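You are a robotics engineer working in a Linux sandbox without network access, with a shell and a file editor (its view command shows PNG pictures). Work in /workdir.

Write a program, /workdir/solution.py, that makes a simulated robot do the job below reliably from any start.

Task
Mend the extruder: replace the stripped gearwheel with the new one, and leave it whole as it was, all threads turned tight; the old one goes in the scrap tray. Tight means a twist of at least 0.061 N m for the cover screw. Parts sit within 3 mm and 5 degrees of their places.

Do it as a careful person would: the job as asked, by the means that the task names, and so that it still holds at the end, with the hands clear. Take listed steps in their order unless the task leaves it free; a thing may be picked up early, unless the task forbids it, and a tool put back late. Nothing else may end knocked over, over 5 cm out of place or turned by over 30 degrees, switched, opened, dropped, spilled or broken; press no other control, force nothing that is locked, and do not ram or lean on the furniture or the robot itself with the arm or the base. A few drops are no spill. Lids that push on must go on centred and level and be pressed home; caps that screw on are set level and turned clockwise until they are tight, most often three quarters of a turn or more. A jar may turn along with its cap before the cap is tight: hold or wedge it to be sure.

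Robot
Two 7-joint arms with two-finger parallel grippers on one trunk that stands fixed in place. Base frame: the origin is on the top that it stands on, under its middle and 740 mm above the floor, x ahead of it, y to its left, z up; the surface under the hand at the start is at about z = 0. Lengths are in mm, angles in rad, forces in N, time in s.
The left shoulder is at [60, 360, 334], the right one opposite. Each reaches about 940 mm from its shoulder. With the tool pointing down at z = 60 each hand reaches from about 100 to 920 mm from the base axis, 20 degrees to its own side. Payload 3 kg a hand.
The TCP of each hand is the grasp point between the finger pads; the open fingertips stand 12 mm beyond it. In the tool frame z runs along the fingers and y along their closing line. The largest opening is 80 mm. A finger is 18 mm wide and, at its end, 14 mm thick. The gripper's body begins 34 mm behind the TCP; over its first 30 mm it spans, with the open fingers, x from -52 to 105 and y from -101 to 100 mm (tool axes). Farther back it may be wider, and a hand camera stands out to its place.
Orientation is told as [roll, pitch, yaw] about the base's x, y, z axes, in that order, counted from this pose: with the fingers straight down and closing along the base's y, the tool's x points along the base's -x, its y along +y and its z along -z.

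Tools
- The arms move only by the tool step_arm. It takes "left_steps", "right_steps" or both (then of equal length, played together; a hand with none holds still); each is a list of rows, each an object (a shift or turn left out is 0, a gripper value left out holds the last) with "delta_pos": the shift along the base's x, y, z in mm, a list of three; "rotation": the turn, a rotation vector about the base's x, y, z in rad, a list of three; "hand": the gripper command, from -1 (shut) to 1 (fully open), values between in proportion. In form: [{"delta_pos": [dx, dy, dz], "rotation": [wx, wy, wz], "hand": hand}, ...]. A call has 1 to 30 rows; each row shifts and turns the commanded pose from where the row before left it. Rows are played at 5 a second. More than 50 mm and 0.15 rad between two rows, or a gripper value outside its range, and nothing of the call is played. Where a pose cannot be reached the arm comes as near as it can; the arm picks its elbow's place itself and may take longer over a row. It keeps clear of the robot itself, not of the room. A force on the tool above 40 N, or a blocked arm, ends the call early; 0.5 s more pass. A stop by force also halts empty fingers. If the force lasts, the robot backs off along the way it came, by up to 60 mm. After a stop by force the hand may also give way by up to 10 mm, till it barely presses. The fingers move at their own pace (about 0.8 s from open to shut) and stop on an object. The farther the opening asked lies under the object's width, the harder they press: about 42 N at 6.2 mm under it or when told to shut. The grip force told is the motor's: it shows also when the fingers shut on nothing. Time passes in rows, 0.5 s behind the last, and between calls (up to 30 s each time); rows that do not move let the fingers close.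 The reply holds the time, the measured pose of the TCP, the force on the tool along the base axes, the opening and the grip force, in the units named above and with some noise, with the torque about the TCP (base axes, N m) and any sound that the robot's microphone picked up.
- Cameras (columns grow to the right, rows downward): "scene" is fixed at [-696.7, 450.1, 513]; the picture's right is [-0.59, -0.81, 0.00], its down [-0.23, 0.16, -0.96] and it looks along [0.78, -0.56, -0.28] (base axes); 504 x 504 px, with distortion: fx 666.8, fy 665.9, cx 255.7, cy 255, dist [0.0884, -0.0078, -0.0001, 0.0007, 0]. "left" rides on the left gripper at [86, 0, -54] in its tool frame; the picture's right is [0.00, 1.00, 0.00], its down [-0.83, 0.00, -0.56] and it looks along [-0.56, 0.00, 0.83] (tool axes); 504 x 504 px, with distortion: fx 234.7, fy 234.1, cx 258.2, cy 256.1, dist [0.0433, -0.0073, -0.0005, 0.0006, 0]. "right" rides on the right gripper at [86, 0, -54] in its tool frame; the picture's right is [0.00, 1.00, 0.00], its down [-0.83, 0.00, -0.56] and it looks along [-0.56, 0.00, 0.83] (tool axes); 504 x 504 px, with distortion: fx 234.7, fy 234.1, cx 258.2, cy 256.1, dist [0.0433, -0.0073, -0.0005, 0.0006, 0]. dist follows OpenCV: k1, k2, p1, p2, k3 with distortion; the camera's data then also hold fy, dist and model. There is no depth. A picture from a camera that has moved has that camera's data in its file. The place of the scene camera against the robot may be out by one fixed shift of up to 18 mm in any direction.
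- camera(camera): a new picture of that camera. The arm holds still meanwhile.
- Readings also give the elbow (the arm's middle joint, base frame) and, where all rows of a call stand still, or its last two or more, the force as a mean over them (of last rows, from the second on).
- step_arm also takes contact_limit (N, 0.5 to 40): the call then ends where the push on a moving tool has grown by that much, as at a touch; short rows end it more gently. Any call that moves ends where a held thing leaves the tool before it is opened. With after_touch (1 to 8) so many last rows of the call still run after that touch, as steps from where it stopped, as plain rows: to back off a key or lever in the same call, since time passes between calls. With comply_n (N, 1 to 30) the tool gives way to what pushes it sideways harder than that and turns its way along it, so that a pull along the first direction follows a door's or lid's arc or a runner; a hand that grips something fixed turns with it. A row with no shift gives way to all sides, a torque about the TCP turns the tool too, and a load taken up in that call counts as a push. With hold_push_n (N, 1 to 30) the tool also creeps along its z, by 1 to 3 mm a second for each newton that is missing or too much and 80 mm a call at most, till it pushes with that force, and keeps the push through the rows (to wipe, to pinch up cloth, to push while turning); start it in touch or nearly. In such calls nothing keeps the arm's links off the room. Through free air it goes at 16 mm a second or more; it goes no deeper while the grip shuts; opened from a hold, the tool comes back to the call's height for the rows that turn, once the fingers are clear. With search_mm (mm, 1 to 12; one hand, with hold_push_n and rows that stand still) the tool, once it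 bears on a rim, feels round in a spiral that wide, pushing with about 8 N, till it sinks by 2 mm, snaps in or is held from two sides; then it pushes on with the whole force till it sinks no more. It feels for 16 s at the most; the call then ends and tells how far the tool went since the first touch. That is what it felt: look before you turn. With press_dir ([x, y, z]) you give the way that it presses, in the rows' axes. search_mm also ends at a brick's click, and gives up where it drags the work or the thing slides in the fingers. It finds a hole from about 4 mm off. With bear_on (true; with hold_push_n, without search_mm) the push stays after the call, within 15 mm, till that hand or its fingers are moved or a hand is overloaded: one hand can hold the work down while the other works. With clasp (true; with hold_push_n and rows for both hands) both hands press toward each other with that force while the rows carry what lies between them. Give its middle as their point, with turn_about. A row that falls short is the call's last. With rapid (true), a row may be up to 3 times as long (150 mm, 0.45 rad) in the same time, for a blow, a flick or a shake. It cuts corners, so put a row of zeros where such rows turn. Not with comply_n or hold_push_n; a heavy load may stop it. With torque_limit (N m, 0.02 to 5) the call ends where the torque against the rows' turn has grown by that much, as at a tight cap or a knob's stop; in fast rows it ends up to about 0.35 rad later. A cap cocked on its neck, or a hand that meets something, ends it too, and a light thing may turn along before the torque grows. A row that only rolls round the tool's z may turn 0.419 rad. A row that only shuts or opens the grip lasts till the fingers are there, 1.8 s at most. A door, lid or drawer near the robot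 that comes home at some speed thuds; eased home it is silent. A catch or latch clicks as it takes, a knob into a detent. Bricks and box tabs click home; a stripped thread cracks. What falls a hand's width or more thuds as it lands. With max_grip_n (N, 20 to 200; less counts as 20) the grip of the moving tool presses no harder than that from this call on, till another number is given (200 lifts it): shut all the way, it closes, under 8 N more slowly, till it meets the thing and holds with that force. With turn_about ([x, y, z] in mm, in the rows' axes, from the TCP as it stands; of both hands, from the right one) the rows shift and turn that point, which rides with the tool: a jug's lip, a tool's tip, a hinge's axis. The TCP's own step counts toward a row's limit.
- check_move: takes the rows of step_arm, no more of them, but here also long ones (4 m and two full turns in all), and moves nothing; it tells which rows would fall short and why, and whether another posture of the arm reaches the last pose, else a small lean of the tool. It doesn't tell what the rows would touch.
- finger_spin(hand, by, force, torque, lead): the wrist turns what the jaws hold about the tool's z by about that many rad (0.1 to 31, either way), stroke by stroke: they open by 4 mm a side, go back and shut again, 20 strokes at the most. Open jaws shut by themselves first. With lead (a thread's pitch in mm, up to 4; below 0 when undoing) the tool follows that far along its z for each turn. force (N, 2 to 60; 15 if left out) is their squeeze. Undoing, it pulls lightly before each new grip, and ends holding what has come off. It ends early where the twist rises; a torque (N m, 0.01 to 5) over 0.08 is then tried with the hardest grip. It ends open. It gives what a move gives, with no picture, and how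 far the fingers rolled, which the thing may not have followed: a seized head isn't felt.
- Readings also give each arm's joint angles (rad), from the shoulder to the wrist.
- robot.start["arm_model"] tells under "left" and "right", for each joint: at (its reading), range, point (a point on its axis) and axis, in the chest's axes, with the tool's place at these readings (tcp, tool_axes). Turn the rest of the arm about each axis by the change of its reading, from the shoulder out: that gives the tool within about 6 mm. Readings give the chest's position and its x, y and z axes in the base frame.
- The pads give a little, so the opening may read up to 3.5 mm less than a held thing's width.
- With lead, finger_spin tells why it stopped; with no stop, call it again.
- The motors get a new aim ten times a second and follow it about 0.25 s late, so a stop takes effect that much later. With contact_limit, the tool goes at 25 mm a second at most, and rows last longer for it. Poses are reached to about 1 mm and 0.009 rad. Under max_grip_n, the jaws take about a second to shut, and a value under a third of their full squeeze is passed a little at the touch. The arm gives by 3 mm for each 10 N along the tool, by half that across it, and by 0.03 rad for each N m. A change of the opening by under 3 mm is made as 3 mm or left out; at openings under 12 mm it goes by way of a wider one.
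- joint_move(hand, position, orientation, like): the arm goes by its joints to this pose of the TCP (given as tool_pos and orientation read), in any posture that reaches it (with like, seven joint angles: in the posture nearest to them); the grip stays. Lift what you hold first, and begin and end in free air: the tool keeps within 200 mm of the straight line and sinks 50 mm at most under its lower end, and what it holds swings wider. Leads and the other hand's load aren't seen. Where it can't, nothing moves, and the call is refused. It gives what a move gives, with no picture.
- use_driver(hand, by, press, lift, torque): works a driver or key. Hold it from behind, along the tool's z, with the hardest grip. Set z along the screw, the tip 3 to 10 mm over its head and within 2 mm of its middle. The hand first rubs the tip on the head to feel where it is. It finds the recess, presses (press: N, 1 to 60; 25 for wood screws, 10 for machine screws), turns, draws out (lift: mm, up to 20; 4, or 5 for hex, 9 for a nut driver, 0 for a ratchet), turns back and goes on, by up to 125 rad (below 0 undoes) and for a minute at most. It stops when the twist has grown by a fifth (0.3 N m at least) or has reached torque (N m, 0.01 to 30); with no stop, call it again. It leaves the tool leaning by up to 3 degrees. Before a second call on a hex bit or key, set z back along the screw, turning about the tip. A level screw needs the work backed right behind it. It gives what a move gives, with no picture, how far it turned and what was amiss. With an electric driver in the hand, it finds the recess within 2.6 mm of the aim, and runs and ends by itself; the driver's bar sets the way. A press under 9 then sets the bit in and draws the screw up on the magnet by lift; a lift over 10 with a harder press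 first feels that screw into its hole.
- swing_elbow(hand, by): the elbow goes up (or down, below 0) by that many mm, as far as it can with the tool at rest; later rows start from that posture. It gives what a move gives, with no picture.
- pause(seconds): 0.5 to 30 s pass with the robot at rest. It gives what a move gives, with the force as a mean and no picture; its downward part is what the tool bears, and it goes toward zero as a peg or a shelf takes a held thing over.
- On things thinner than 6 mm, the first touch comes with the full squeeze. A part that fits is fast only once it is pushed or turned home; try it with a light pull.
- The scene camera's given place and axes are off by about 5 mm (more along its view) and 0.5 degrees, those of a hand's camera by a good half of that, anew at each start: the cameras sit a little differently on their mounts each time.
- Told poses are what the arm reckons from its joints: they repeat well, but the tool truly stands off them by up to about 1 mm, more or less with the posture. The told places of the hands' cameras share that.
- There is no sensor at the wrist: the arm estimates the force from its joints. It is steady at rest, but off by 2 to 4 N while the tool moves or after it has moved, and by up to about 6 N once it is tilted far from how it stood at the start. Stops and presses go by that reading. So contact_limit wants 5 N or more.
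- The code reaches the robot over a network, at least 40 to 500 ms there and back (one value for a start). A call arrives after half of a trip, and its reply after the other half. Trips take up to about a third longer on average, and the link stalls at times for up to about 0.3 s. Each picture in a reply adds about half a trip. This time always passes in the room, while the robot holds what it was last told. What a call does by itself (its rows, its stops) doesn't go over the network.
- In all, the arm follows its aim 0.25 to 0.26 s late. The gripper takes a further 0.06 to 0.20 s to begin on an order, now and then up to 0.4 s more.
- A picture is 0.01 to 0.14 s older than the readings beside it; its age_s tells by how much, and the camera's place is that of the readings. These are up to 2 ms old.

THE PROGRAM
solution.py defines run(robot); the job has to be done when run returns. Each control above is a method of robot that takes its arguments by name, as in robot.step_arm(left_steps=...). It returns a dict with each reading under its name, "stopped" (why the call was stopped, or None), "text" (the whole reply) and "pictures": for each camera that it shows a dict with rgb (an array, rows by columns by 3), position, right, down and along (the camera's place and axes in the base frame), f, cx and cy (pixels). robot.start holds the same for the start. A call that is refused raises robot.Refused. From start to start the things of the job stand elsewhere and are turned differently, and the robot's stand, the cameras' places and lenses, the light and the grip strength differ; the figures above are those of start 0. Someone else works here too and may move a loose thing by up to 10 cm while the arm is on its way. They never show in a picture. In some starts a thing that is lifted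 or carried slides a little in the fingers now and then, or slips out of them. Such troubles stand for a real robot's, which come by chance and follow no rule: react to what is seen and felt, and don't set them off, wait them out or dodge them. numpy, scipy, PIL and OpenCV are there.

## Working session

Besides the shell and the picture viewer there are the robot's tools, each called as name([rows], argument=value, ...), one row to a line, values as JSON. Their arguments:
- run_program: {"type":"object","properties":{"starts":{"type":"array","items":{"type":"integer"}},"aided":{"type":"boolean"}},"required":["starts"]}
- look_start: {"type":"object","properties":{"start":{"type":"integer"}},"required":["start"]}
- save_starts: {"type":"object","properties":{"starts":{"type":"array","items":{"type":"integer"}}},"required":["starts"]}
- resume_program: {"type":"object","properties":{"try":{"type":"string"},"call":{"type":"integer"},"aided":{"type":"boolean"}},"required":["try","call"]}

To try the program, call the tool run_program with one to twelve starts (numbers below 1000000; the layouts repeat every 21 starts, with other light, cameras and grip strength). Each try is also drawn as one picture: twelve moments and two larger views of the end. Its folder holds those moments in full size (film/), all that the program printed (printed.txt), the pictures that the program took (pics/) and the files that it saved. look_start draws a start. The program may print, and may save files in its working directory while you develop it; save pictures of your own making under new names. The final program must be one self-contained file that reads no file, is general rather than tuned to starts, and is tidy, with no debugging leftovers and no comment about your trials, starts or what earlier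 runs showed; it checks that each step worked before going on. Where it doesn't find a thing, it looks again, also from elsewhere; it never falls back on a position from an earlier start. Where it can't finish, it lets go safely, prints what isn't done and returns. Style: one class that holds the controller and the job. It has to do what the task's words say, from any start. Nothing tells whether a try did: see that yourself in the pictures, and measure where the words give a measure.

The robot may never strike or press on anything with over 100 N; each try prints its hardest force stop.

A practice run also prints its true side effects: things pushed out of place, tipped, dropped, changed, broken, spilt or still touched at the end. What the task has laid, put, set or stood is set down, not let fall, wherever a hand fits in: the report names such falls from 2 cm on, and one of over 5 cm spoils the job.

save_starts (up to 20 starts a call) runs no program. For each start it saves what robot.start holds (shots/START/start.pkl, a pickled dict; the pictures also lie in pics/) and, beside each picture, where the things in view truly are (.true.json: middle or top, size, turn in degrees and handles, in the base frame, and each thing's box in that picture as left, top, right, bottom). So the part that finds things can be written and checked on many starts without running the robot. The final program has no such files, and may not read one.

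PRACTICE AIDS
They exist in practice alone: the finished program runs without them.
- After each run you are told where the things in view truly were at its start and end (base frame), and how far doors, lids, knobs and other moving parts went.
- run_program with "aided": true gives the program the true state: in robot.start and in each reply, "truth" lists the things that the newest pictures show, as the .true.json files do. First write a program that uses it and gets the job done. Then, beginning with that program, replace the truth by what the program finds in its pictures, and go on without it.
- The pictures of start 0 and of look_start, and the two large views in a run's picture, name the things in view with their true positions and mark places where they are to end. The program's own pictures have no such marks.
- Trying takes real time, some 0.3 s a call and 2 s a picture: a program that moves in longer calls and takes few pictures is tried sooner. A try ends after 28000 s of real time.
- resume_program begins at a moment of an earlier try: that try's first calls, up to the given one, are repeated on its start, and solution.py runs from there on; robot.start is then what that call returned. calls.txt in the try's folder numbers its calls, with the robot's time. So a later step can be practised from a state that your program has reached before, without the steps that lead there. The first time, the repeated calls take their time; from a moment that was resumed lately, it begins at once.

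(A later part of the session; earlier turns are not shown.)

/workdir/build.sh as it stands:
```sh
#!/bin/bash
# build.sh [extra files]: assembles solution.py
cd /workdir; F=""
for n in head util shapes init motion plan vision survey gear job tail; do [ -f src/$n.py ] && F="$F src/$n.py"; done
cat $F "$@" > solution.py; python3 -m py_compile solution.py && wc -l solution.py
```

```bash
cd /workdir; sed -n 261,712p src/job.py | head -c 29000
```

```text
        require(False, "a cover screw is out of reach")

    def turn_screw(self, index, turns):
        """Turn a screw with the fingers, stroke by stroke; turns above zero undo it.

        Tells whether, having been done up, it then stood a test of its twist.
        """
        first, last = self.hover_over_screw(index, 1 if turns > 0 else -1)
        strokes = int(np.ceil(2 * np.pi * turns / (last[3] - first[3])))
        last[3] = first[3] + 2 * np.pi * turns / strokes
        heights = self.lifts[index] + PITCH * turns * np.arange(strokes + 1) / strokes
        plan = [(start, end, {}) for start, end in zip(heights.clip(0, SCREW_TRAVEL), heights[1:].clip(0, SCREW_TRAVEL + 1))]
        why = None
        if turns < 0 and self.lifts[index] < SEATED:
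            plan += [(0, 0, {"torque_limit": TEST_TWIST})] * 3
        self.move(raised(first, 14), step=5)
        if self.lower(raised(first, heights[0])) < 2:
            for start, end, test in plan:
                self.move(raised(first, start), step=52)
                if not 4.5 < self.grip(0) < 10:
                    break
                why = self.move(raised(last, end), step=26 if test else 52, **test)
                self.grip(SCREW_OPENING)
                self.lifts[index] = min(end, SCREW_TRAVEL)
                if why:
                    break
        self.release(first[2] + 22 - self.aim[2])
        return "torque" in (why or "")

    def undo_screws(self):
        for index in (0, 1):
            for _ in range(4):
                self.turn_screw(index, (SCREW_TRAVEL - self.lifts[index]) / PITCH + 1.6)
                self.see_screws()
                if self.lifts[index] == SCREW_TRAVEL:
                    break
            else:
                require(False, "a cover screw did not come undone")

    def tighten_screws(self):
        """Run both screws down, then turn on till the fingers slip on their heads, and test the twist."""
        for index in (0, 1):
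            for _ in range(4):
                self.turn_screw(index, -self.lifts[index] / PITCH - 1)
                self.see_screws()
                if self.lifts[index] < SEATED:
                    break
            else:
                require(False, "a cover screw did not go down")
        tight = [any(self.turn_screw(index, -self.lifts[index] / PITCH - 1) for _ in range(3)) for index in (1, 0)]
        self.see_screws()
        require(all(tight) and self.lifts.max() < SEATED, "a cover screw could not be shown to be tight")

    # ------------------------------------------------------------------ the cover

    def grip_cover(self, also_at=None):
        """Take the cover by its edges, in a way that would suit a second place too. Tells whether the hand has it."""
        def grasps(place):
            return hand_poses(place[0] + options[:, :1] * place[1][:, 0] + (finger_depth(options[:, 2:]) - 12.5) * UP,
                              heading(place[1]) + options[:, 1], options[:, 2])

        tilts = np.arange(-0.4, 0.5, 0.1)
        for size, options in ((40, grid([0, -8, 8], [0, np.pi], tilts)), (70, grid([0], [-np.pi / 2, np.pi / 2], tilts))):
            self.grip(min(size + 16, 80))
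            room = np.inf if also_at is None else self.clearance(grasps(also_at), ON_COVER, SHOULDER_ANGLES)
            pose = self.approach(grasps(self.cover), np.abs(options) @ [0.3, 0, 15], 26, ON_COVER, room)
            if pose is None:
                continue
            chosen = length(grasps(self.cover) - pose).argmin()
            place = self.confirm(cover_edges(self.lifts), self.cover)
            if place is None:
                return False
            self.note_cover(place)
            pose = grasps(place)[chosen]
            self.move(raised(pose, 22), step=5)
            if self.lower(pose) < 2 and self.hold(place, COVER_POINTS, (size - 4, size + 2)):
                del self.obstacles["cover"], self.obstacles["screws"]
                return True
            self.release()
        return False

    def see_held_cover(self):
        """Measure how the cover sits in the fingers; a large slide is believed only if it fits far better."""
        pictures, place = [self.picture()], self.held_place()
        near, near_seen = self.fit(pictures, COVER.edges, place, [1, 1, 0.4, 0.02, 0.02, 0.01], 6)
        slid, slid_seen = self.fit(pictures, COVER.edges, place, [4, 4, 4, 0.1, 0.1, 0.03], 14)
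        if slid_seen[0] > max(near_seen[0] + 0.12, 0.35):
            self.note_held(slid)
        elif near_seen[0] > 0.15:
            self.note_held(near)

    def make_reachable(self):
        """Where the arm cannot work on both screws, shift the extruder a little, clear of the things round it."""
        origin, axes = self.extruder
        yaws = np.arange(-4.8, 0.4, 0.2)

        def room(shift):
            return min(np.median(self.robot_clearance(hand_poses(np.tile(self.screw_grip(index) + shift, (len(yaws), 1)), yaws, 0),
                                                      SHOULDER_ANGLES)) for index in (0, 1))

        if room(0) < 10:
            plate = box_surface((-65, 65, -50, 50, -76, -75), 10) @ axes.T + origin
            others = [self.obstacles[name] for name in self.obstacles if name not in ON_COVER + ["base plate"]]
            shifts = [shift for shift in grid(np.arange(-36, 37, 4), np.arange(-36, 37, 4), [0]) if length(shift) < 40 and all(
                box_distance((plate + shift - centre) @ axes, half).min() > rounding + 4 for centre, axes, half, rounding in others)]
            self.shift_extruder((origin + max(shifts, key=room, default=0), axes))

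    def shift_extruder(self, place):
        """Carry the closed extruder by its cover, just above the bench, till it stands at this place."""
        for _ in range(3):
            off, turn = place[0] - self.extruder[0], wrap(heading(place[1]) - heading(self.extruder[1]))
            if length(off) < 2.5 and abs(turn) < 0.07 or length(off) > 48:
                return
            if self.grip_cover(place):
                pose = np.r_[place[0] + turned(turn) @ (self.aim[:3] - self.cover[0]), self.aim[3] + turn, self.aim[4]]
                self.play([*between(self.aim, raised(self.aim, 7), 2), *between(raised(self.aim, 7), raised(pose, 7), 4)])
                self.move(np.r_[self.aim[:2], pose[2], self.aim[3:]], step=1)
                origin, axes = self.held_place()
                self.note_closed((np.r_[origin[:2], COVER_TOP], turned(heading(axes))))
                self.release()
            self.see_closed_extruder()

    def lift_off_cover(self):
        """Take the cover off the extruder. Tells whether it came; if a screw still holds it, it is let go again."""
        if not self.grip_cover():
            self.see_closed_extruder()
            require(self.grip_cover(), "the cover could not be gripped")
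        pose = self.aim
        if self.move(raised(pose, 12), step=1.2, contact_limit=7) and not self.lost_load():
            self.lower(pose)
            self.note_cover(self.extruder)
            self.release()
            return False
        self.lifts = np.zeros(2)
        self.move(raised(pose, 28), step=6)
        return True

    def see_cover(self, place, slack):
        """Look from two sides for the loose cover about this place, and note how it lies. Tells whether it is there."""
        self.note_cover(place)
        pictures = [self.look_at(place[0])]
        pictures.append(self.look_at(place[0], self.other_side(), 0.1))
        place, seen = self.fit_either_way(pictures, COVER.edges, place, slack, 12)
        if seen.mean() > 0.6:
            self.note_cover(place)
        return seen.mean() > 0.6

    def find_cover(self):
        """Find the loose cover where it was set down, or else wherever it has got to."""
        if self.see_cover(self.cover, LOOSE):
            return
        for poses in (OVERVIEWS, OVERVIEWS + MORE_OVERVIEWS):
            self.survey(poses)
            for height in (COVER_LEGS + 2, COVER_TOP + 5, 35, 62):
                place = self.search(self.overviews, COVER, height, LOOSE)
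                if place is not None and self.see_cover(place, LOOSE):
                    return
        require(False, "the cover was not found lying upright")

    def pick_up_cover(self, also_at=None):
        for _ in range(4):
            self.find_cover()
            if self.grip_cover(also_at):
                return self.move(raised(self.aim, 28 if self.aim[2] > 25 else 20), step=6)
        require(False, "the cover could not be picked up")

    def lay_cover_aside(self):
        """Set the held cover down on a free spot; if it slips out of the fingers, fetch it again."""
        for _ in range(4):
            self.see_held_cover()
            place = self.set_aside((70, 60), self.see_held_cover)
            if place is not None:
                return self.note_cover((np.r_[place[0][:2], COVER_LEGS], turned(heading(place[1]))))
            origin, axes = self.held_place()
            self.release(15)
            over_body = box_distance((origin - self.extruder[0]) @ self.extruder[1] * [1, 1, 0], np.array([30, 18, 1])) < 0
            self.note_cover((np.r_[origin[:2], COVER_TOP + 3 if over_body else COVER_LEGS], turned(heading(axes))))
            self.pick_up_cover()
        require(False, "the cover kept slipping out of the fingers")

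    def take_off_cover(self):
        for _ in range(4):
            self.undo_screws()
            self.survey()
            self.first_overviews = self.overviews
            self.note_gear(NEW, (np.r_[self.gear_spots(None)[0][:2], 0], np.eye(3)))
            if self.lift_off_cover():
                break
        else:
            require(False, "the cover did not come off")
        self.lay_cover_aside()

    def put_on_cover(self):
        for _ in range(4):
            self.see_open_extruder(OPEN_EXTRUDER)
            self.pick_up_cover(self.extruder)
            if self.approach(self.poses_to_set(self.extruder[0], heading(self.extruder[1])), 0, 28, ON_COVER) is not None:
                self.see_held_cover()
                pose = self.poses_to_set(self.extruder[0], heading(self.extruder[1]))[0]
                self.move(raised(pose, 26), step=5)
                if self.feel_home(pose, 5, (1.0, 0.8), 12):
                    self.lifts = np.full(2, SCREW_TRAVEL)
                    self.note_cover(self.extruder)
                    return self.release()
                self.move(raised(pose, 28), step=6)
            self.lay_cover_aside()
            self.fit_new_gear()
        require(False, "the cover did not go on")

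    # ------------------------------------------------------------------ the gearwheels

    def see_open_extruder(self, shape):
        require(self.look_for(shape, self.extruder, self.note_extruder, 0.5), "the open extruder is no longer to be found")

    def gear_spots(self, last_seen):
        """Points at which the pictures of the bench suggest a gearwheel, the likeliest first."""
        colours, shown = self.bench_maps(self.overviews, lambda image: np.ptp(blurred(image, 1.5), axis=2) / (image.mean(2) + 15), 15.0)
        score = self.roundness(self.overviews) - (mean_where(colours, shown) - 0.3).clip(0, 0.3)
        if last_seen is not None:
            score += 6 * self.changes(self.first_overviews, self.overviews).clip(0, 0.1) - length(BENCH - last_seen[:2]) / 1000
        points = np.dstack([BENCH, np.full(BENCH.shape[:2], DISC_MIDDLE)])
        for name in {"cover", "red driver socket", "blue driver socket", "leaflet", "body"} & set(self.obstacles):
            centre, axes, half, rounding = self.obstacles[name]
            score[box_distance((points - centre) @ axes, half) < rounding + 6] = -1
        return [np.r_[spot, DISC_MIDDLE] for spot in peaks(score, -0.9, 7)]

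    def see_gear(self, name, point):
        """Look from above and aslant for this gearwheel near the point, and note its place. Tells whether it is there."""
        pictures = []
        for side in (None, self.other_side()):
            pictures += [self.look_at(point, side, 0.6), self.look_at(point, tilt=-0.1)]
            place, score = self.gear_near(pictures, point)
            if not GEAR_HINT < score < GEAR_PLAIN:
                break
        if score < GEAR_SEEN or (self.brownness(pictures, place) > 0.19) != (name == OLD):
            return False
        self.note_gear(name, place)
        self.gear_pictures = pictures
        return True

    def find_gear(self, name):
        """Find a gearwheel where it was seen last, or else wherever it has got to."""
        origin, axes = self.gears[name]
        last_seen = origin + DISC_MIDDLE * axes[:, 2]
        if name in self.obstacles and self.see_gear(name, last_seen):
            return
        for poses in [OVERVIEWS, OVERVIEWS + MORE_OVERVIEWS] * 2:
            self.survey(poses)
            spots = self.gear_spots(last_seen)
            spots.insert(2, self.seat() + 15 * UP)
            for point in spots:
                self.note_gear(name, (point - DISC_MIDDLE * UP, np.eye(3)))
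                if self.see_gear(name, point):
                    return
        require(False, f"the {name} was not found")

    def gear_grasps(self, place, options):
        """Hand poses for the rim of a gearwheel, from rows of yaw, tilt and offset ahead of the hand."""
        origin, axes = place
        yaw, tilt, offset = options.T
        if axes[2, 2] > UPRIGHT:
            height = 8.5 - 2.5 * np.abs(tilt).clip(0, 0.6) + finger_depth(tilt) - DISC_MIDDLE
            reach = (5 * np.sin(tilt) + offset)[:, None] * turned(yaw)[:, :, 0] + height[:, None] * UP
            return hand_poses(origin + DISC_MIDDLE * axes[:, 2] + reach, yaw, tilt)
        poses = hand_poses(origin + DISC_MIDDLE * axes[:, 2] + 8 * turned(yaw, tilt)[:, :, 2], yaw, tilt)
        poses[:, 2] = np.maximum(poses[:, 2], origin[2] + (GEAR_POINTS @ axes[2]).min() + 2 + finger_depth(tilt))
        return poses

    def grip_gear(self, name):
        """Take a gearwheel by its rim and lift it, so that it can be stood upright. Tells whether the hand has it."""
        origin, axes = place = self.gears[name]
        self.grip(GEAR_OPENING if axes[2, 2] > UPRIGHT else GEAR_OPENING + 6)
        tilts, close_to = np.arange(-0.5, 0.85, 0.1), [name, name + " shaft", "body", "shaft"]
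        if axes[2, 2] > UPRIGHT:
            options = grid(np.arange(-5.4, 0.8, 0.1), tilts, [0, -4, 4])
            at_seat = self.clearance(self.gear_grasps((self.seat(), np.eye(3)), options[::3]), close_to, SHOULDER_ANGLES)
            unfit = np.tile(np.repeat(at_seat.reshape(-1, len(tilts)).max(0) < 4, 3), len(options) // (3 * len(tilts)))
            costs = np.abs(options) @ [0, 10, 0.6] + 30 * unfit
        else:
            options = grid(heading(axes) + np.arange(40) * np.pi / 20, tilts, [0])
            aside = options[:, 0] - heading(axes)
            needed = options[:, 1] - np.arccos(axes[2, 2]) * np.sign(np.cos(aside))
            costs = (3 * np.abs(options[:, 1]) + 15 * np.abs(np.sin(aside))
                     + np.where(np.abs(np.sin(aside)) < 0.35, 25 * (np.abs(needed - 0.15) - 0.45).clip(0), 60))
        grasps = self.gear_grasps(place, options)
        pose = self.approach(grasps, costs, 28, close_to)
        if pose is None:
            return False
        picture = self.picture()
        middle, level = origin + DISC_MIDDLE * axes[:, 2], axes[2, 2] > 0.996
        axis = UP if level else axes[:, 2]
        if self.fit_gear([picture], middle, axis, [1, 1, 0, 0, 0, 0])[1] < GEAR_HINT:
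            return False
        (origin, axes), _ = self.fit_gear(self.gear_pictures + [picture], middle, axis, [1, 1, 1] + [0 if level else 0.05] * 3)
        pose = self.gear_grasps((origin, axes), options[None, length(grasps - pose).argmin()])[0]
        left = self.lower(pose)
        hand = turned(self.measured()[3])
        middle = origin + DISC_MIDDLE * axes[:, 2]
        middle -= (middle - self.measured()[:3]) @ hand[:, 1] * hand[:, 1]
        if abs(axes[:, 2] @ hand[:, 1]) < 0.35:  # the fingers set it square
            axes = turned(heading(hand), np.arctan2(axes[:, 2] @ hand[:, 0], axes[2, 2]))
        if left > 2.5 or not self.hold((middle - DISC_MIDDLE * axes[:, 2], axes), GEAR_POINTS, (18, 35)):
            self.release()
            return False
        del self.obstacles[name], self.obstacles[name + " shaft"]
        self.first_sight = self.sight_held_gear()
        self.gripped = self.held
        self.move(raised(self.aim, 10), step=3, contact_limit=12)
        self.move(raised(pose, 38 if origin[2] > 30 else 24), step=6)
        return True

    def sight_held_gear(self):
        """Where the disc's middle shows in the tool frame, as x and z, how far the axis leans there, and the score."""
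        origin, axes = self.held_place()
        (origin, axes), score = self.fit_gear([self.picture()], origin + DISC_MIDDLE * axes[:, 2], axes[:, 2],
                                              [2.5, 0.4, 2.5, 0, 0.15, 0], self.measured_frame())
        middle, axis = np.array([origin + DISC_MIDDLE * axes[:, 2] - self.measured()[:3], axes[:, 2]]) @ self.measured_frame()
        return np.array([middle[0], middle[2], np.arctan2(-axis[0], -axis[2]), score])

    def see_held_gear(self):
        """Check whether the gearwheel has slid in the fingers since they shut, and allow for it. Tells whether it has."""
        sight = self.sight_held_gear()
        x, z, lean, _ = sight - self.first_sight
        if min(sight[3], self.first_sight[3]) < GEAR_SEEN or abs(0.57 * x + 0.82 * z) < 0.9 and abs(wrap(lean)) < 0.07:
            return False
        origin, axes = self.gripped
        middle, axes = origin + DISC_MIDDLE * axes[:, 2] + [x, 0, z], turned(0.0, lean) @ axes
        frame = self.measured_frame()
        self.note_held((self.measured()[:3] + frame @ (middle - DISC_MIDDLE * axes[:, 2]), frame @ axes))
        return True

    def let_go_of_gear(self, name):
        """After a gearwheel has left the fingers by itself: note about where, and get the hand clear."""
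        self.gears[name] = self.held_place()
        self.release(10)

    def in_tray(self, name):
        middle = (self.obstacles[name][0] - self.tray[0]) @ self.tray[1]
        return box_distance(middle + 10 * UP, np.array([44, 37, 10])) < 0

    def put_in_tray(self):
        """Set the held gearwheel down in the middle of the scrap tray."""
        for _ in range(3):
            headings = heading(self.tray[1]) + np.arange(0, 2 * np.pi, 0.2)
            spots = np.tile(self.tray[0] - TRAY_DEPTH * UP, (len(headings), 1))
            pose = self.approach(self.poses_to_rest(spots, headings), 0, 50, ["tray"])
            if self.lost_load():
                return self.let_go_of_gear(OLD)
            place = None if pose is None else self.confirm(TRAY.edges, self.tray)
            if place is not None:
                self.see_held_gear()
                origin, axes = self.held_place()
                self.lower(self.poses_to_rest(place[0][None] - TRAY_DEPTH * UP, heading(axes))[0], 6, 10)
                self.note_gear(OLD, self.held_place())
                return self.release(45)
            self.look_for(TRAY, self.tray, self.note_tray)
        require(False, "the scrap tray could not be reached")

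    def scrap_old_gear(self):
        self.see_open_extruder(OPEN_EXTRUDER)
        self.note_gear(OLD, (self.seat(), np.eye(3)))
        for _ in range(7):
            self.find_gear(OLD)
            if self.in_tray(OLD):
                return
            if self.grip_gear(OLD):
                self.put_in_tray()
        require(False, "the stripped gearwheel did not get into the tray")

    def insert_gear(self):
        """Put the held gearwheel's stub into the bush. Tells whether it went home; the hand still holds it."""
        headings = np.arange(0, 2 * np.pi, 0.1)
        poses = self.poses_to_set(np.tile(self.seat(), (len(headings), 1)), headings)
        costs = np.abs(poses[:, 3] + np.pi / 2)
        for _ in range(3):
            pose = self.approach(poses, costs, 38, ["body", "shaft"])
            if pose is None:
                return False
            place = self.confirm(EMPTY_EXTRUDER.edges, self.extruder)
            if place is not None:
                break
            costs += 10 * (np.abs(poses[:, 3] - pose[3]) < 1)
        else:
            return False
        self.note_extruder(place)
        slid = self.see_held_gear()
        pose = self.poses_to_set(self.seat(), heading(self.held_place()[1]))[0]
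        self.move(raised(pose, 34), step=5)
        if self.feel_home(pose, 7, (1.4 if slid else 0.9, 0.6), 8):
            return True
        self.move(raised(pose, 38), step=6)
        return False

    def fit_new_gear(self):
        for _ in range(12):
            self.see_open_extruder(OPEN_EXTRUDER if self.is_seated(NEW) else EMPTY_EXTRUDER)
            self.find_gear(NEW)
            if self.is_seated(NEW):
                return
            upright = self.gears[NEW][1][2, 2] > UPRIGHT
            if not self.grip_gear(NEW):
                continue
            if upright and self.insert_gear():
                self.note_gear(NEW, self.held_place())
                self.release(32)
            elif self.lost_load() or (place := self.set_aside((50, 50), self.see_held_gear)) is None:
                self.let_go_of_gear(NEW)
            else:
                self.note_gear(NEW, place)
        require(False, "the new gearwheel did not go in")

    def is_seated(self, name):
        origin, axes = self.gears[name]
        return length(origin - self.seat()) < 3.5 and axes[2, 2] > 0.99

    # ------------------------------------------------------------------ the job

    def prepare(self):
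        lift = (450 - self.state["right_tool_pos"][2]) / 6
        self.call("step_arm", right_steps=[{"delta_pos": [0, 0, lift]}] * 6)
        self.move(np.r_[self.aim[:2], 380, self.aim[3:]])
        require(any(self.park_right_arm(angle) for angle in SHOULDER_ANGLES), "the right arm could not be parked")
        self.find_extruder()
        self.home = self.extruder
        self.make_reachable()

    def withdraw(self):
        """Set down whatever is still in the hand, and take the hand clear."""
        if self.held is not None:
            with contextlib.suppress(RuntimeError):
                self.set_aside((70, 60), lambda: None)
        if self.held is not None:
            if not self.lost_load():
                self.lower(raised(self.aim, 12 - self.aim[2]))
            self.release()
        if not self.travel(np.r_[OPEN_AIR, self.aim[3], 0]):
            self.move(raised(self.aim, 40), contact_limit=10)

    def run(self):
        steps = [("finding the extruder", self.prepare), ("taking off the cover", self.take_off_cover),
                 ("scrapping the stripped gearwheel", self.scrap_old_gear), ("fitting the new gearwheel", self.fit_new_gear),
                 ("putting on the cover", self.put_on_cover), ("tightening the screws", self.tighten_screws),
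                 ("setting the extruder back in its place", lambda: self.shift_extruder(self.home))]
        try:
            while steps:
                steps[0][1]()
                steps.pop(0)
            print("The extruder is mended.")
        except (RuntimeError, self.robot.Refused) as trouble:
            print(f"Stopped, as {trouble}. Not done: {', '.join(name for name, _ in steps)}.")
        finally:
            self.withdraw()
```

```bash
cd /workdir; ./build.sh; cat src/tail.py; cat dev.py; cat x1.py; cat dg.py
```

```text
1519 solution.py


def run(robot):
    ExtruderRepair(robot).run()


import builtins, pickle, traceback, time, inspect
_LOG=open('log.txt','w')
np.set_printoptions(suppress=True,precision=2,linewidth=200)
def log(*a): builtins.print(*a,file=_LOG,flush=True)
print=log
SHORT={'gearwheel':'new','extruder body':'body','extruder cover':'cov','cover screw':'scr','stripped gearwheel':'old','scrap tray':'tray','red hex driver':'drv'}
def fmt(v):
    if isinstance(v,tuple) and len(v)==2 and getattr(v[1],'shape',0)==(3,3):
        e=np.degrees(Rotation.from_matrix(v[1]).as_euler('xyz')); return f'<{np.round(v[0],1).tolist()} {np.round(e,1).tolist()}>'.replace(', ',',')
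    if isinstance(v,(tuple,list)): return '('+' '.join(fmt(u) for u in v[:8])+')'
    if isinstance(v,dict): return f"pic{v.get('n','')}"
    if isinstance(v,np.ndarray): return str(np.round(v,2).tolist()).replace(', ',',') if v.size<13 else f'a{v.shape}'
    if isinstance(v,float): return f'{v:.2f}'
    return str(v)[:60]
class Spy:
    def __init__(s,robot): s._r=robot; s.start=robot.start; s.Refused=robot.Refused; s.n=0; s.truth=[]; s.t=0
    def __getattr__(s,name):
        def f(**k):
            s.n+=1
            rep=getattr(s._r,name)(**k)
            s.truth=rep.get('truth') or s.truth; s.t=rep.get('t',s.t)
            odd={a:b for a,b in rep.items() if b and not a.startswith(('left_','right_','chest','left joints','right joints')) and a not in('t','text','pictures','truth','arm_model','taken','stops so far') and not (name=='check_move' and 'short' not in a)}
            odd={a:b for a,b in odd.items() if not a.startswith('stopped in')}
            if odd: log(f'    ! call {s.n} t={s.t} {name}',str(odd).replace('the force on the tool changed by as much as was asked','touch').replace("; the commanded pose now lies on the row's line, as far along as the tool got",'')[:200],*([rep['left_tool_pos'],rep['left_contact_force']] if 'left_tool_pos' in rep else []))
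            if name=='joint_move': log(f'    joint_move t={s.t}',rep['right_joint angles'][:3])
            return rep
        return f
class Dev(ExtruderRepair):
    depth=0; pics=0; seen={}
    def picture(self):
        p=super().picture(); self.pics+=1; p['n']=self.pics
        tag=[f.function for f in inspect.stack()[1:9] if f.function not in('w','<listcomp>','look_at','picture','<genexpr>')][0]
        T=self.robot.truth; out=[]
        for t in T:
            if t['name'] in SHORT:
                k=SHORT[t['name']]; d=f"{[int(v) for v in t['centre']]}y{t['yaw']:.0f}t{t['tilt']}".replace(' ','')
                if k=="scr": k+=str(sum(u["name"]==t["name"] and (u["centre"][0]+2*u["centre"][1]<t["centre"][0]+2*t["centre"][1]) for u in T))
                if self.seen.get(k)!=d: out.append(k[:3]+d)
                self.seen[k]=d
        log('  '*self.depth+f'pic{self.pics} call {self.robot.n} t={self.robot.t} {fmt(self.measured())} w={self.width}',*out)
        d={k:v for k,v in self.state.items() if k not in('pictures','text')}; d.update(truth=T,mount=self.mount,held=self.held,load=self.load,extruder=self.extruder,balance=self.balance,yaw=self.measured()[3])
        pickle.dump(({k:v for k,v in p.items() if k not in('image','clear','past load')},d),open(f'p{self.pics:03d}_{tag}.pkl','wb'))
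        p['truth']=T
        return p
    def grip(self,opening):
        if opening and 4<self.width<10: _LOG.write(f"[{self.width} {self.state['left_torque'][2]}]")
        return super().grip(opening)
def trace(name,args=True,enter=False):
    f=getattr(Dev,name)
    def w(self,*a,**k):
        if enter: log('  '*self.depth+f'> {name} call {self.robot.n} t={self.robot.t}',fmt(a) if args and a else '')
        self.depth+=1; t0=time.process_time()
        try: r=f(self,*a,**k)
        finally: self.depth-=1
        dt=time.process_time()-t0
        if not enter or r is not None: log('  '*self.depth+name,fmt(a) if args and not enter else '','=',fmt(r),f'cpu {dt:.0f}' if dt>3 else '')
        return r
    setattr(Dev,name,w)
for n in 'approach search fit hold gear_spots fit_gear brownness screw_lifts sight_held_gear'.split(): trace(n,False)
for n in 'lower'.split(): trace(n)
for n in 'find_cover withdraw find_extruder take_off_cover scrap_old_gear fit_new_gear put_on_cover tighten_screws turn_screw grip_cover survey shift_extruder grip_gear insert_gear feel_home find_gear set_aside put_in_tray'.split():
    if hasattr(Dev,n): trace(n,n in('turn_screw','find_gear','shift_extruder'),True)
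_ns=Dev.note_surroundings
def quiet(self):
    global log
    l=log; log=lambda *a:None
    try: _ns(self)
    finally: log=l
    log('  '*self.depth+'around',*[k[:3]+fmt(v[0][:2]) for k,v in self.obstacles.items() if k in('red driver','leaflet','tray')])
Dev.note_surroundings=quiet
def run(robot):
    x=Dev(Spy(robot))
    try: x.run()
    except Exception: log(traceback.format_exc())
    log('mount',x.mount*[1,1,1,57.3,57.3,57.3]); log('END',x.robot.n,x.robot.t)
def run(robot):
    x=Dev(Spy(robot)); rs=np.random.default_rng(int(abs(robot.start['left_tool_pos'][1])*10+robot.start['left_gripper_width']*10))
    def drop(frac):
        # carry toward a free spot, and open the fingers on the way
        spots,headings,costs=x.free_spots((70,60),x.aim)
        goal=raised(x.poses_to_rest(spots[:1],headings[:1])[0],24); goal[3]=x.aim[3]
        way=x.route(goal) or [goal]; poses=np.array(x.paced(way)); k=max(1,int(frac*len(poses)))
        x.play(poses[:k]); w=x.last_opening
        x.call('step_arm',left_steps=[{'hand':w/40-1}]); x.call('pause',seconds=1); x.call('step_arm',left_steps=[{'hand':-1}]) if 0 else None
        log('DROP from',x.aim); x.held_width=999; x.picture()
    try:
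        x.prepare()
        if x.extruder[0][1]>-180:
            x.undo_screws(); x.survey(); x.first_overviews=x.overviews
            x.note_gear(NEW,(np.r_[x.gear_spots(None)[0][:2],0],np.eye(3))); x.lift_off_cover()
            for frac in ([0.0,0.9,0.7,0.5,0.3] if x.extruder[0][0]>230 else [0.8,0.6,0.1,0.4,0.2]):
                drop(frac); x.lay_cover_aside(); x.pick_up_cover(x.extruder)
                x.approach(x.poses_to_set(x.extruder[0],heading(x.extruder[1])),0,28,ON_COVER)
        else:
            x.survey(); x.first_overviews=x.overviews
            x.note_gear(NEW,(np.r_[x.gear_spots(None)[0][:2],0],np.eye(3)))
            drops=0
            for _ in range(14):
                x.find_gear(NEW); up=x.gears[NEW][1][2,2]>UPRIGHT
                if up and drops==4: break
                if not x.grip_gear(NEW): continue
                if up:
                    to=x.aim+np.r_[unit(x.extruder[0][:2]-x.aim[:2])*rs.uniform(10,50),rs.uniform(25,60),0,0]
                    x.travel(to); x.move(x.aim+[0,0,0,0,rs.uniform(-.3,.3)])
                    x.call('step_arm',left_steps=[{'hand':37/40-1}]); x.call('pause',seconds=1); log('DROP from',x.aim); drops+=1
                    x.let_go_of_gear(NEW)
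                elif (place:=x.set_aside((50,50),x.see_held_gear)) is None: x.let_go_of_gear(NEW)
                else: x.note_gear(NEW,place)
    except Exception: log(traceback.format_exc())
    log('END',x.robot.n,x.robot.t)
import sys,re,glob
for f in sorted(glob.glob(f'runs/{sys.argv[1]}*/log.txt')):
    out=[]
    for l in open(f):
        l=re.sub(r'\[\d\.\d -?\d\.\d+\]','',l).strip()
        if m:=re.match(r'> (\w+) call \d+ t=(\d+)\S* ?(.*)',l):
            n=m[1]
            if n in('take_off_cover','scrap_old_gear','fit_new_gear','put_on_cover','tighten_screws','withdraw'): out.append(f'\n  {n}@{m[2]}')
            elif n=='turn_screw': out.append('ts'+m[3])
            elif n!='find_extruder': out.append(n.replace('_gear','').replace('_cover','C'))
        elif l.startswith('!'):
            if 'touch' in l: out.append('t'+re.findall(r', ([-\d.]+)\] \[',l)[-1])
            elif 'torque grew' in l: out.append('TQ')
            elif 'check_move' in l: out.append('ref')
            else: out.append('{'+l[l.find('{')+1:][:90]+'}')
        elif m:=re.match(r'fit +=.*\[([\d.,]+)\]\) *(cpu.*)?$',l):
            v=[float(u) for u in m[1].split(',')]
            if len(v)==1 and v[0]<0.6: out.append(f'weak{v[0]}')
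        elif m:=re.match(r'fit_gear +=.*> ([-\d.]+)\)',l):
            if float(m[1])<1.55: out.append('g'+m[1])
        elif m:=re.match(r'screw_lifts += (.*)',l): out.append(m[1].replace('-0.0','0'))
        elif m:=re.match(r'(\w+) += (False|None)',l):
            if m[1]!='turn_screw': out.append(m[1]+'='+m[2])
        elif re.match(r'DROP|Stopped|The ex|\w*Error|END',l): out.append(l[:160])
    print(f[5:-8],' '.join(out))
```

run_program(starts=[42,45,46,47])

```text
start 42: the program ran to its end; ended at 1107 s after 818 calls; force stops 0; side effects: none; picture: runs/032_start42/film.png
truly, at the start (base frame, mm): gearwheel middle [137.0, -228.0, 16.0], turned -177.0 degrees; extruder cover middle [253.0, -305.0, 70.0], turned -90.0 degrees; scrap top [248.0, -155.0, 4.0], turned -90.0 degrees; blue hex driver middle [363.0, -10.0, 83.0], turned -90.0 degrees; extruder leaflet middle [467.0, -303.0, 133.0], turned -84.0 degrees; print head leaflet middle [532.0, 235.0, 133.0], turned -90.0 degrees; front cowl middle [345.0, 105.0, 15.0], turned -90.0 degrees; brown mailer left lid wing middle [276.0, -752.0, 2.0], turned to 0.0 degrees (shut 90.0, open 0.0); mailer leaflet middle [554.0, -860.0, 133.0], turned -90.0 degrees; fan grille middle [258.0, 5.0, 16.0], turned -90.0 degrees; scrap tray middle [248.0, -155.0, 13.0], turned -90.0 degrees; extruder body middle [253.0, -305.0, 37.0], turned -90.0 degrees; cowl screw middle [253.0, 79.0, 17.0], turned -90.0 degrees
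truly, at the end (base frame, mm): gearwheel middle [254.0, -310.0, 62.0], turned -170.0 degrees; extruder cover middle [254.0, -305.0, 70.0], turned -90.0 degrees; cover screw middle [254.0, -278.0, 75.0], turned 131.0 degrees; cover screw middle [254.0, -332.0, 75.0], turned 11.0 degrees; stripped gearwheel middle [249.0, -156.0, 20.0], turned 127.0 degrees; scrap top [248.0, -155.0, 4.0], turned -90.0 degrees; fan grille middle [258.0, 5.0, 16.0], turned -90.0 degrees; scrap tray middle [248.0, -155.0, 13.0], turned -90.0 degrees; extruder body middle [254.0, -305.0, 37.0], turned -90.0 degrees; extruder leaflet middle [467.0, -303.0, 133.0], turned -84.0 degrees; print head jig middle [308.0, 235.0, 33.0], turned -90.0 degrees; print head board middle [308.0, 235.0, 26.0], turned -90.0 degrees
truly, parts that move: brown mailer left lid wing turns from 90 (shut) to 0 (open) degrees: 0 at the start, 0 to 0 on the way, 0 at the end; brown mailer left inner wall turns from 90 (shut) to 0 (open) degrees: 0 at the start, 0 to 0 on the way, 0 at the end; brown mailer left wall top turns from 90 (shut) to 0 (open) degrees: 0 at the start, 0 to 0 on the way, 0 at the end; brown mailer left back ear turns from 90 (shut) to 0 (open) degrees: 0 at the start, 0 to 0 on the way, 0 at the end
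The extruder is mended.

start 45: the program ran to its end; ended at 709 s after 310 calls; force stops 0; side effects: none; picture: runs/032_start45/film.png
truly, at the start (base frame, mm): gearwheel middle [39.0, -180.0, 16.0], turned 84.0 degrees; extruder cover middle [203.0, -155.0, 70.0], turned -90.0 degrees; stripped gearwheel middle [203.0, -160.0, 62.0], turned -90.0 degrees; extruder leaflet middle [450.0, -171.0, 133.0], turned -87.0 degrees; red hex driver middle [265.0, -379.0, 78.0], turned -85.0 degrees; light switch rocker middle [684.0, -700.0, 453.0], turned to 7.0 degrees (shut -7.0, open 7.0); mailer leaflet middle [504.0, -710.0, 133.0], turned -90.0 degrees; brown mailer left lid wing middle [226.0, -602.0, 2.0], turned to 0.0 degrees (shut 90.0, open 0.0); brown mailer tuck flap middle [310.0, -710.0, 2.0], turned to -0.0 degrees (shut 90.0, open 0.0); tool stand middle [227.0, -336.0, 23.0], turned -85.0 degrees; scrap tray middle [198.0, -5.0, 13.0], turned -90.0 degrees; extruder body middle [203.0, -155.0, 37.0], turned -90.0 degrees
truly, at the end (base frame, mm): gearwheel middle [203.0, -159.0, 62.0], turned 50.0 degrees; extruder cover middle [268.0, -268.0, 20.0], turned -89.0 degrees; cover screw middle [312.0, -247.0, 3.0], turned -70.0 degrees; cover screw middle [277.0, -295.0, 19.0], turned 42.0 degrees; stripped gearwheel middle [197.0, -6.0, 20.0], turned 115.0 degrees; scrap top [198.0, -5.0, 4.0], turned -90.0 degrees; extruder body middle [203.0, -154.0, 37.0], turned -90.0 degrees; scrap tray middle [198.0, -5.0, 13.0], turned -90.0 degrees; extruder leaflet middle [450.0, -171.0, 133.0], turned -87.0 degrees; fan grille middle [208.0, 155.0, 16.0], turned -90.0 degrees; red hex driver middle [261.0, -380.0, 78.0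], turned -82.0 degrees; tool stand middle [223.0, -339.0, 23.0], turned -81.0 degrees
truly, parts that move: light switch rocker turns from -7 (shut) to 7 (open) degrees: 7 at the start, 7 to 7 on the way, 7 at the end; brown mailer left lid wing turns from 90 (shut) to 0 (open) degrees: 0 at the start, 0 to 0 on the way, 0 at the end; brown mailer tuck flap turns from 90 (shut) to 0 (open) degrees: -0 at the start, -0 to -0 on the way, -0 at the end; brown mailer left inner wall turns from 90 (shut) to 0 (open) degrees: 0 at the start, 0 to 0 on the way, 0 at the end; brown mailer left wall top turns from 90 (shut) to 0 (open) degrees: 0 at the start, 0 to 0 on the way, 0 at the end; brown mailer left back ear turns from 90 (shut) to 0 (open) degrees: 0 at the start, 0 to 0 on the way, 0 at the end; brown mailer left outer wall turns from 90 (shut) to 0 (open) degrees: 0 at the start, 0 to 0 on the way, 0 at the end; brown mailer lid turns from 90 (shut) to 0 (open) degrees: -0 at the start, -0 to -0 on the way, -0 at the end
Stopped, as the cover was not found lying upright. Not done: putting on the cover, tightening the screws, setting the extruder back in its place.

start 46: the program ran to its end; ended at 747 s after 498 calls; force stops 0; side effects: none; picture: runs/032_start46/film.png
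truly, at the start (base frame, mm): gearwheel middle [314.0, -334.0, 16.0], turned 3.0 degrees; extruder cover middle [253.0, -205.0, 70.0], turned -90.0 degrees; cover screw middle [253.0, -178.0, 75.0], turned -90.0 degrees; cover screw middle [253.0, -232.0, 75.0], turned -90.0 degrees; scrap top [248.0, -55.0, 4.0], turned -90.0 degrees; red hex driver middle [256.0, -420.0, 78.0], turned -90.0 degrees; blue hex driver middle [363.0, 90.0, 83.0], turned -90.0 degrees; extruder leaflet middle [499.0, -224.0, 133.0], turned -76.0 degrees; mailer leaflet middle [554.0, -760.0, 133.0], turned -90.0 degrees; brown mailer left lid wing middle [276.0, -652.0, 2.0], turned to 0.0 degrees (shut 90.0, open 0.0); purple knob middle [225.0, -551.0, 10.0], turned -75.0 degrees; brown mailer tuck flap middle [360.0, -760.0, 2.0], turned to -0.0 degrees (shut 90.0, open 0.0); brown mailer lid middle [275.0, -760.0, 2.0], turned to -0.0 degrees (shut 90.0, open 0.0); print head leaflet middle [532.0, 335.0, 133.0], turned -90.0 degrees; tool stand middle [223.0, -374.0, 23.0], turned -90.0 degrees; front cowl middle [345.0, 205.0, 15.0], turned -90.0 degrees
truly, at the end (base frame, mm): gearwheel middle [254.0, -209.0, 62.0], turned 174.0 degrees; extruder cover middle [254.0, -204.0, 70.0], turned -91.0 degrees; cover screw middle [254.0, -177.0, 75.0], turned 84.0 degrees; cover screw middle [253.0, -231.0, 75.0], turned -82.0 degrees; stripped gearwheel middle [248.0, -55.0, 20.0], turned 115.0 degrees; scrap top [248.0, -55.0, 4.0], turned -90.0 degrees; blue hex driver middle [363.0, 90.0, 83.0], turned -90.0 degrees; scrap tray middle [248.0, -55.0, 13.0], turned -90.0 degrees; extruder body middle [254.0, -204.0, 37.0], turned -91.0 degrees; fan grille middle [258.0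, 105.0, 16.0], turned -90.0 degrees; extruder leaflet middle [499.0, -224.0, 133.0], turned -76.0 degrees; cowl screw middle [253.0, 179.0, 17.0], turned -90.0 degrees; front cowl middle [345.0, 205.0, 15.0], turned -90.0 degrees; cowl screw middle [253.0, 221.0, 17.0], turned -90.0 degrees; red hex driver middle [256.0, -420.0, 78.0], turned -90.0 degrees; tool stand middle [223.0, -374.0, 23.0], turned -90.0 degrees
truly, parts that move: brown mailer left lid wing turns from 90 (shut) to 0 (open) degrees: 0 at the start, 0 to 0 on the way, 0 at the end; brown mailer tuck flap turns from 90 (shut) to 0 (open) degrees: -0 at the start, -0 to -0 on the way, -0 at the end; brown mailer lid turns from 90 (shut) to 0 (open) degrees: -0 at the start, -0 to -0 on the way, -0 at the end; brown mailer left inner wall turns from 90 (shut) to 0 (open) degrees: 0 at the start, 0 to 0 on the way, 0 at the end; brown mailer left wall top turns from 90 (shut) to 0 (open) degrees: 0 at the start, 0 to 0 on the way, 0 at the end; brown mailer front wall turns from 90 (shut) to 0 (open) degrees: 0 at the start, 0 to 0 on the way, 0 at the end; brown mailer left outer wall turns from 90 (shut) to 0 (open) degrees: 0 at the start, 0 to 0 on the way, 0 at the end; brown mailer left back ear turns from 90 (shut) to 0 (open) degrees: 0 at the start, 0 to 0 on the way, 0 at the end
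The extruder is mended.

start 47: the program ran to its end; ended at 879 s after 491 calls; force stops 0; side effects: none; picture: runs/032_start47/film.png
truly, at the start (base frame, mm): gearwheel middle [149.0, -101.0, 16.0], turned 83.0 degrees; extruder cover middle [253.0, -205.0, 70.0], turned -90.0 degrees; cover screw middle [253.0, -232.0, 75.0], turned -90.0 degrees; stripped gearwheel middle [253.0, -210.0, 62.0], turned -90.0 degrees; scrap top [248.0, -55.0, 4.0], turned -90.0 degrees; red hex driver middle [220.0, -423.0, 78.0], turned -115.0 degrees; extruder leaflet middle [443.0, -240.0, 133.0], turned -97.0 degrees; blue hex driver middle [363.0, 90.0, 83.0], turned -90.0 degrees; purple knob middle [225.0, -551.0, 10.0], turned -75.0 degrees; tool stand middle [210.0, -368.0, 23.0], turned -115.0 degrees; brown mailer left lid wing middle [276.0, -652.0, 2.0], turned to 0.0 degrees (shut 90.0, open 0.0); scrap tray middle [248.0, -55.0, 13.0], turned -90.0 degrees; extruder body middle [253.0, -205.0, 37.0], turned -90.0 degrees; mailer leaflet middle [554.0, -760.0, 133.0], turned -90.0 degrees; brown mailer left back ear middle [184.0, -638.0, 2.0], turned to 0.0 degrees (shut 90.0, open 0.0)
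truly, at the end (base frame, mm): gearwheel middle [253.0, -209.0, 62.0], turned 78.0 degrees; extruder cover middle [253.0, -205.0, 70.0], turned -90.0 degrees; cover screw middle [253.0, -178.0, 75.0], turned 140.0 degrees; cover screw middle [253.0, -232.0, 75.0], turned -148.0 degrees; stripped gearwheel middle [248.0, -56.0, 20.0], turned 114.0 degrees; scrap top [248.0, -55.0, 4.0], turned -90.0 degrees; scrap tray middle [248.0, -55.0, 13.0], turned -90.0 degrees; extruder body middle [253.0, -205.0, 37.0], turned -90.0 degrees; fan grille middle [258.0, 105.0, 16.0], turned -90.0 degrees; extruder leaflet middle [443.0, -240.0, 133.0], turned -97.0 degrees; brown mailer right inner wall middle [95.0, -952.0, 2.0], turned to 0.0 degrees (shut 90.0, open 0.0); brown mailer right wall top middle [95.0, -920.0, 2.0], turned to 0.0 degrees (shut 90.0, open 0.0); front cowl middle [345.0, 205.0, 15.0], turned -90.0 degrees; brown mailer right outer wall middle [95.0, -887.0, 2.0], turned to 0.0 degrees (shut 90.0, open 0.0); brown mailer right front ear middle [6.0, -882.0, 2.0], turned to -0.0 degrees (shut 90.0, open 0.0); blue pulley middle [225.0, -968.0, 10.0], turned -90.0 degrees
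truly, parts that move: brown mailer left lid wing turns from 90 (shut) to 0 (open) degrees: 0 at the start, 0 to 0 on the way, 0 at the end; brown mailer left back ear turns from 90 (shut) to 0 (open) degrees: 0 at the start, 0 to 0 on the way, 0 at the end; brown mailer left inner wall turns from 90 (shut) to 0 (open) degrees: 0 at the start, 0 to 0 on the way, 0 at the end; brown mailer left wall top turns from 90 (shut) to 0 (open) degrees: 0 at the start, 0 to 0 on the way, 0 at the end; brown mailer right lid wing turns from 90 (shut) to 0 (open) degrees: 0 at the start, 0 to 0 on the way, 0 at the end; brown mailer back wall turns from 90 (shut) to 0 (open) degrees: -0 at the start, -0 to -0 on the way, -0 at the end; brown mailer right outer wall turns from 90 (shut) to 0 (open) degrees: 0 at the start, 0 to 0 on the way, 0 at the end; brown mailer right front ear turns from 90 (shut) to 0 (open) degrees: -0 at the start, -0 to -0 on the way, -0 at the end
The extruder is mended.
```

View /workdir/runs/032_start45/film.png

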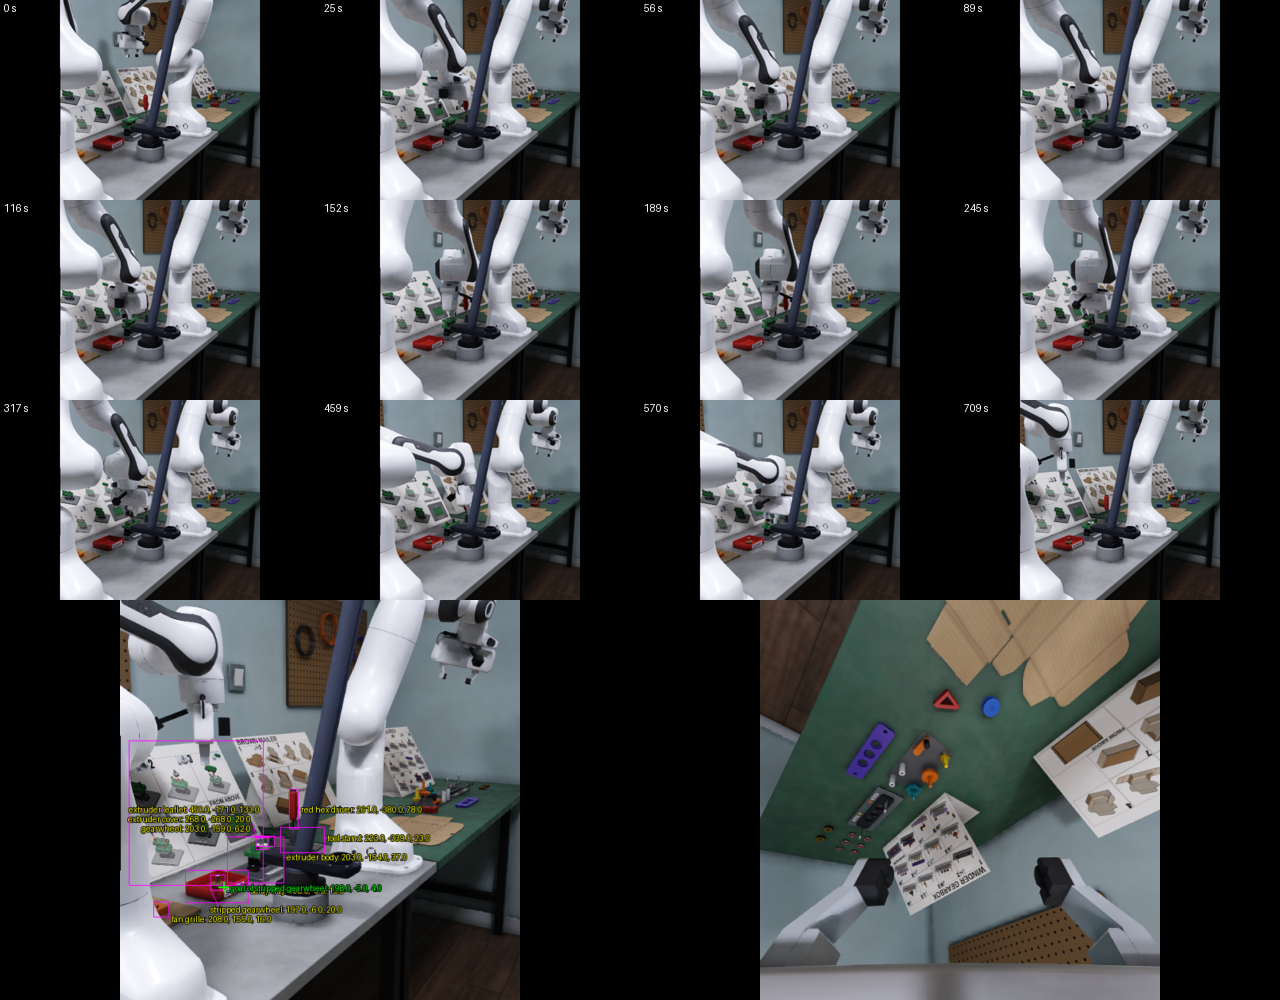

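```bash
cd /workdir; ls runs/032_start45 runs/032_start45/film | head -40; ls runs/032_start45/pics | wc -l; ls runs/032_start45/pics | grep png | tr '\n' ' '; sed -n 225,275p runs/032_start45/calls.txt | cut -c1-220
```

```text
runs/032_start45:
calls.txt
film
film.png
pics
printed.txt
solution.py

runs/032_start45/film:
00_0s.png
01_25s.png
02_56s.png
03_89s.png
04_116s.png
05_152s.png
06_189s.png
07_245s.png
08_317s.png
09_459s.png
10_570s.png
11_709s.png
126
000_left.png 000_right.png 000_scene.png 007_left.png 011_left.png 015_left.png 019_left.png 022_left.png 026_left.png 029_left.png 033_left.png 039_left.png 094_left.png 100_left.png 146_left.png 149_left.png 152_left.png 156_left.png 160_left.png 167_left.png 170_left.png 176_left.png 180_left.png 183_left.png 188_left.png 191_left.png 196_left.png 199_left.png 205_left.png 206_left.png 214_left.png 217_left.png 220_left.png 236_left.png 239_left.png 249_left.png 254_left.png 259_left.png 262_left.png 267_left.png 268_left.png 278_left.png 282_left.png 285_left.png 289_left.png 292_left.png 296_left.png 301_left.png 304_left.png 308_left.png 313_left.png 319_left.png 322_left.png 325_left.png 328_left.png 331_left.png 334_left.png 337_left.png 341_left.png 344_left.png 347_left.png 350_left.png 353_left.png 225 561.0 s step_arm
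226 561.2 s camera
227 561.4 s camera
228 562.9 s step_arm
229 564.7 s step_arm
230 568.4 s step_arm
231 570.1 s step_arm
232 571.2 s step_arm
233 572.8 s step_arm
234 573.2 s check_move
235 574.5 s step_arm
236 574.6 s camera
237 577.0 s joint_move
238 577.1 s check_move
239 578.6 s step_arm
240 578.7 s camera
241 579.2 s check_move
242 581.1 s step_arm
243 581.2 s camera
244 592.2 s joint_move
245 592.6 s check_move
246 596.7 s step_arm
247 596.9 s camera
248 597.4 s check_move
249 599.6 s step_arm
250 599.8 s camera
251 619.6 s check_move
252 621.4 s step_arm
253 621.6 s camera
254 624.0 s step_arm
255 626.1 s joint_move
256 626.3 s check_move
257 629.0 s step_arm
258 629.2 s camera
259 629.6 s check_move
260 634.2 s step_arm
261 634.3 s camera
262 635.7 s step_arm
263 636.2 s check_move
264 641.5 s step_arm
265 641.6 s camera
266 642.6 s step_arm
267 644.2 s step_arm
268 645.8 s step_arm
269 646.8 s step_arm
270 646.9 s camera
271 649.1 s step_arm
272 650.3 s step_arm
273 650.6 s check_move
274 652.3 s step_arm
275 652.4 s camera
```

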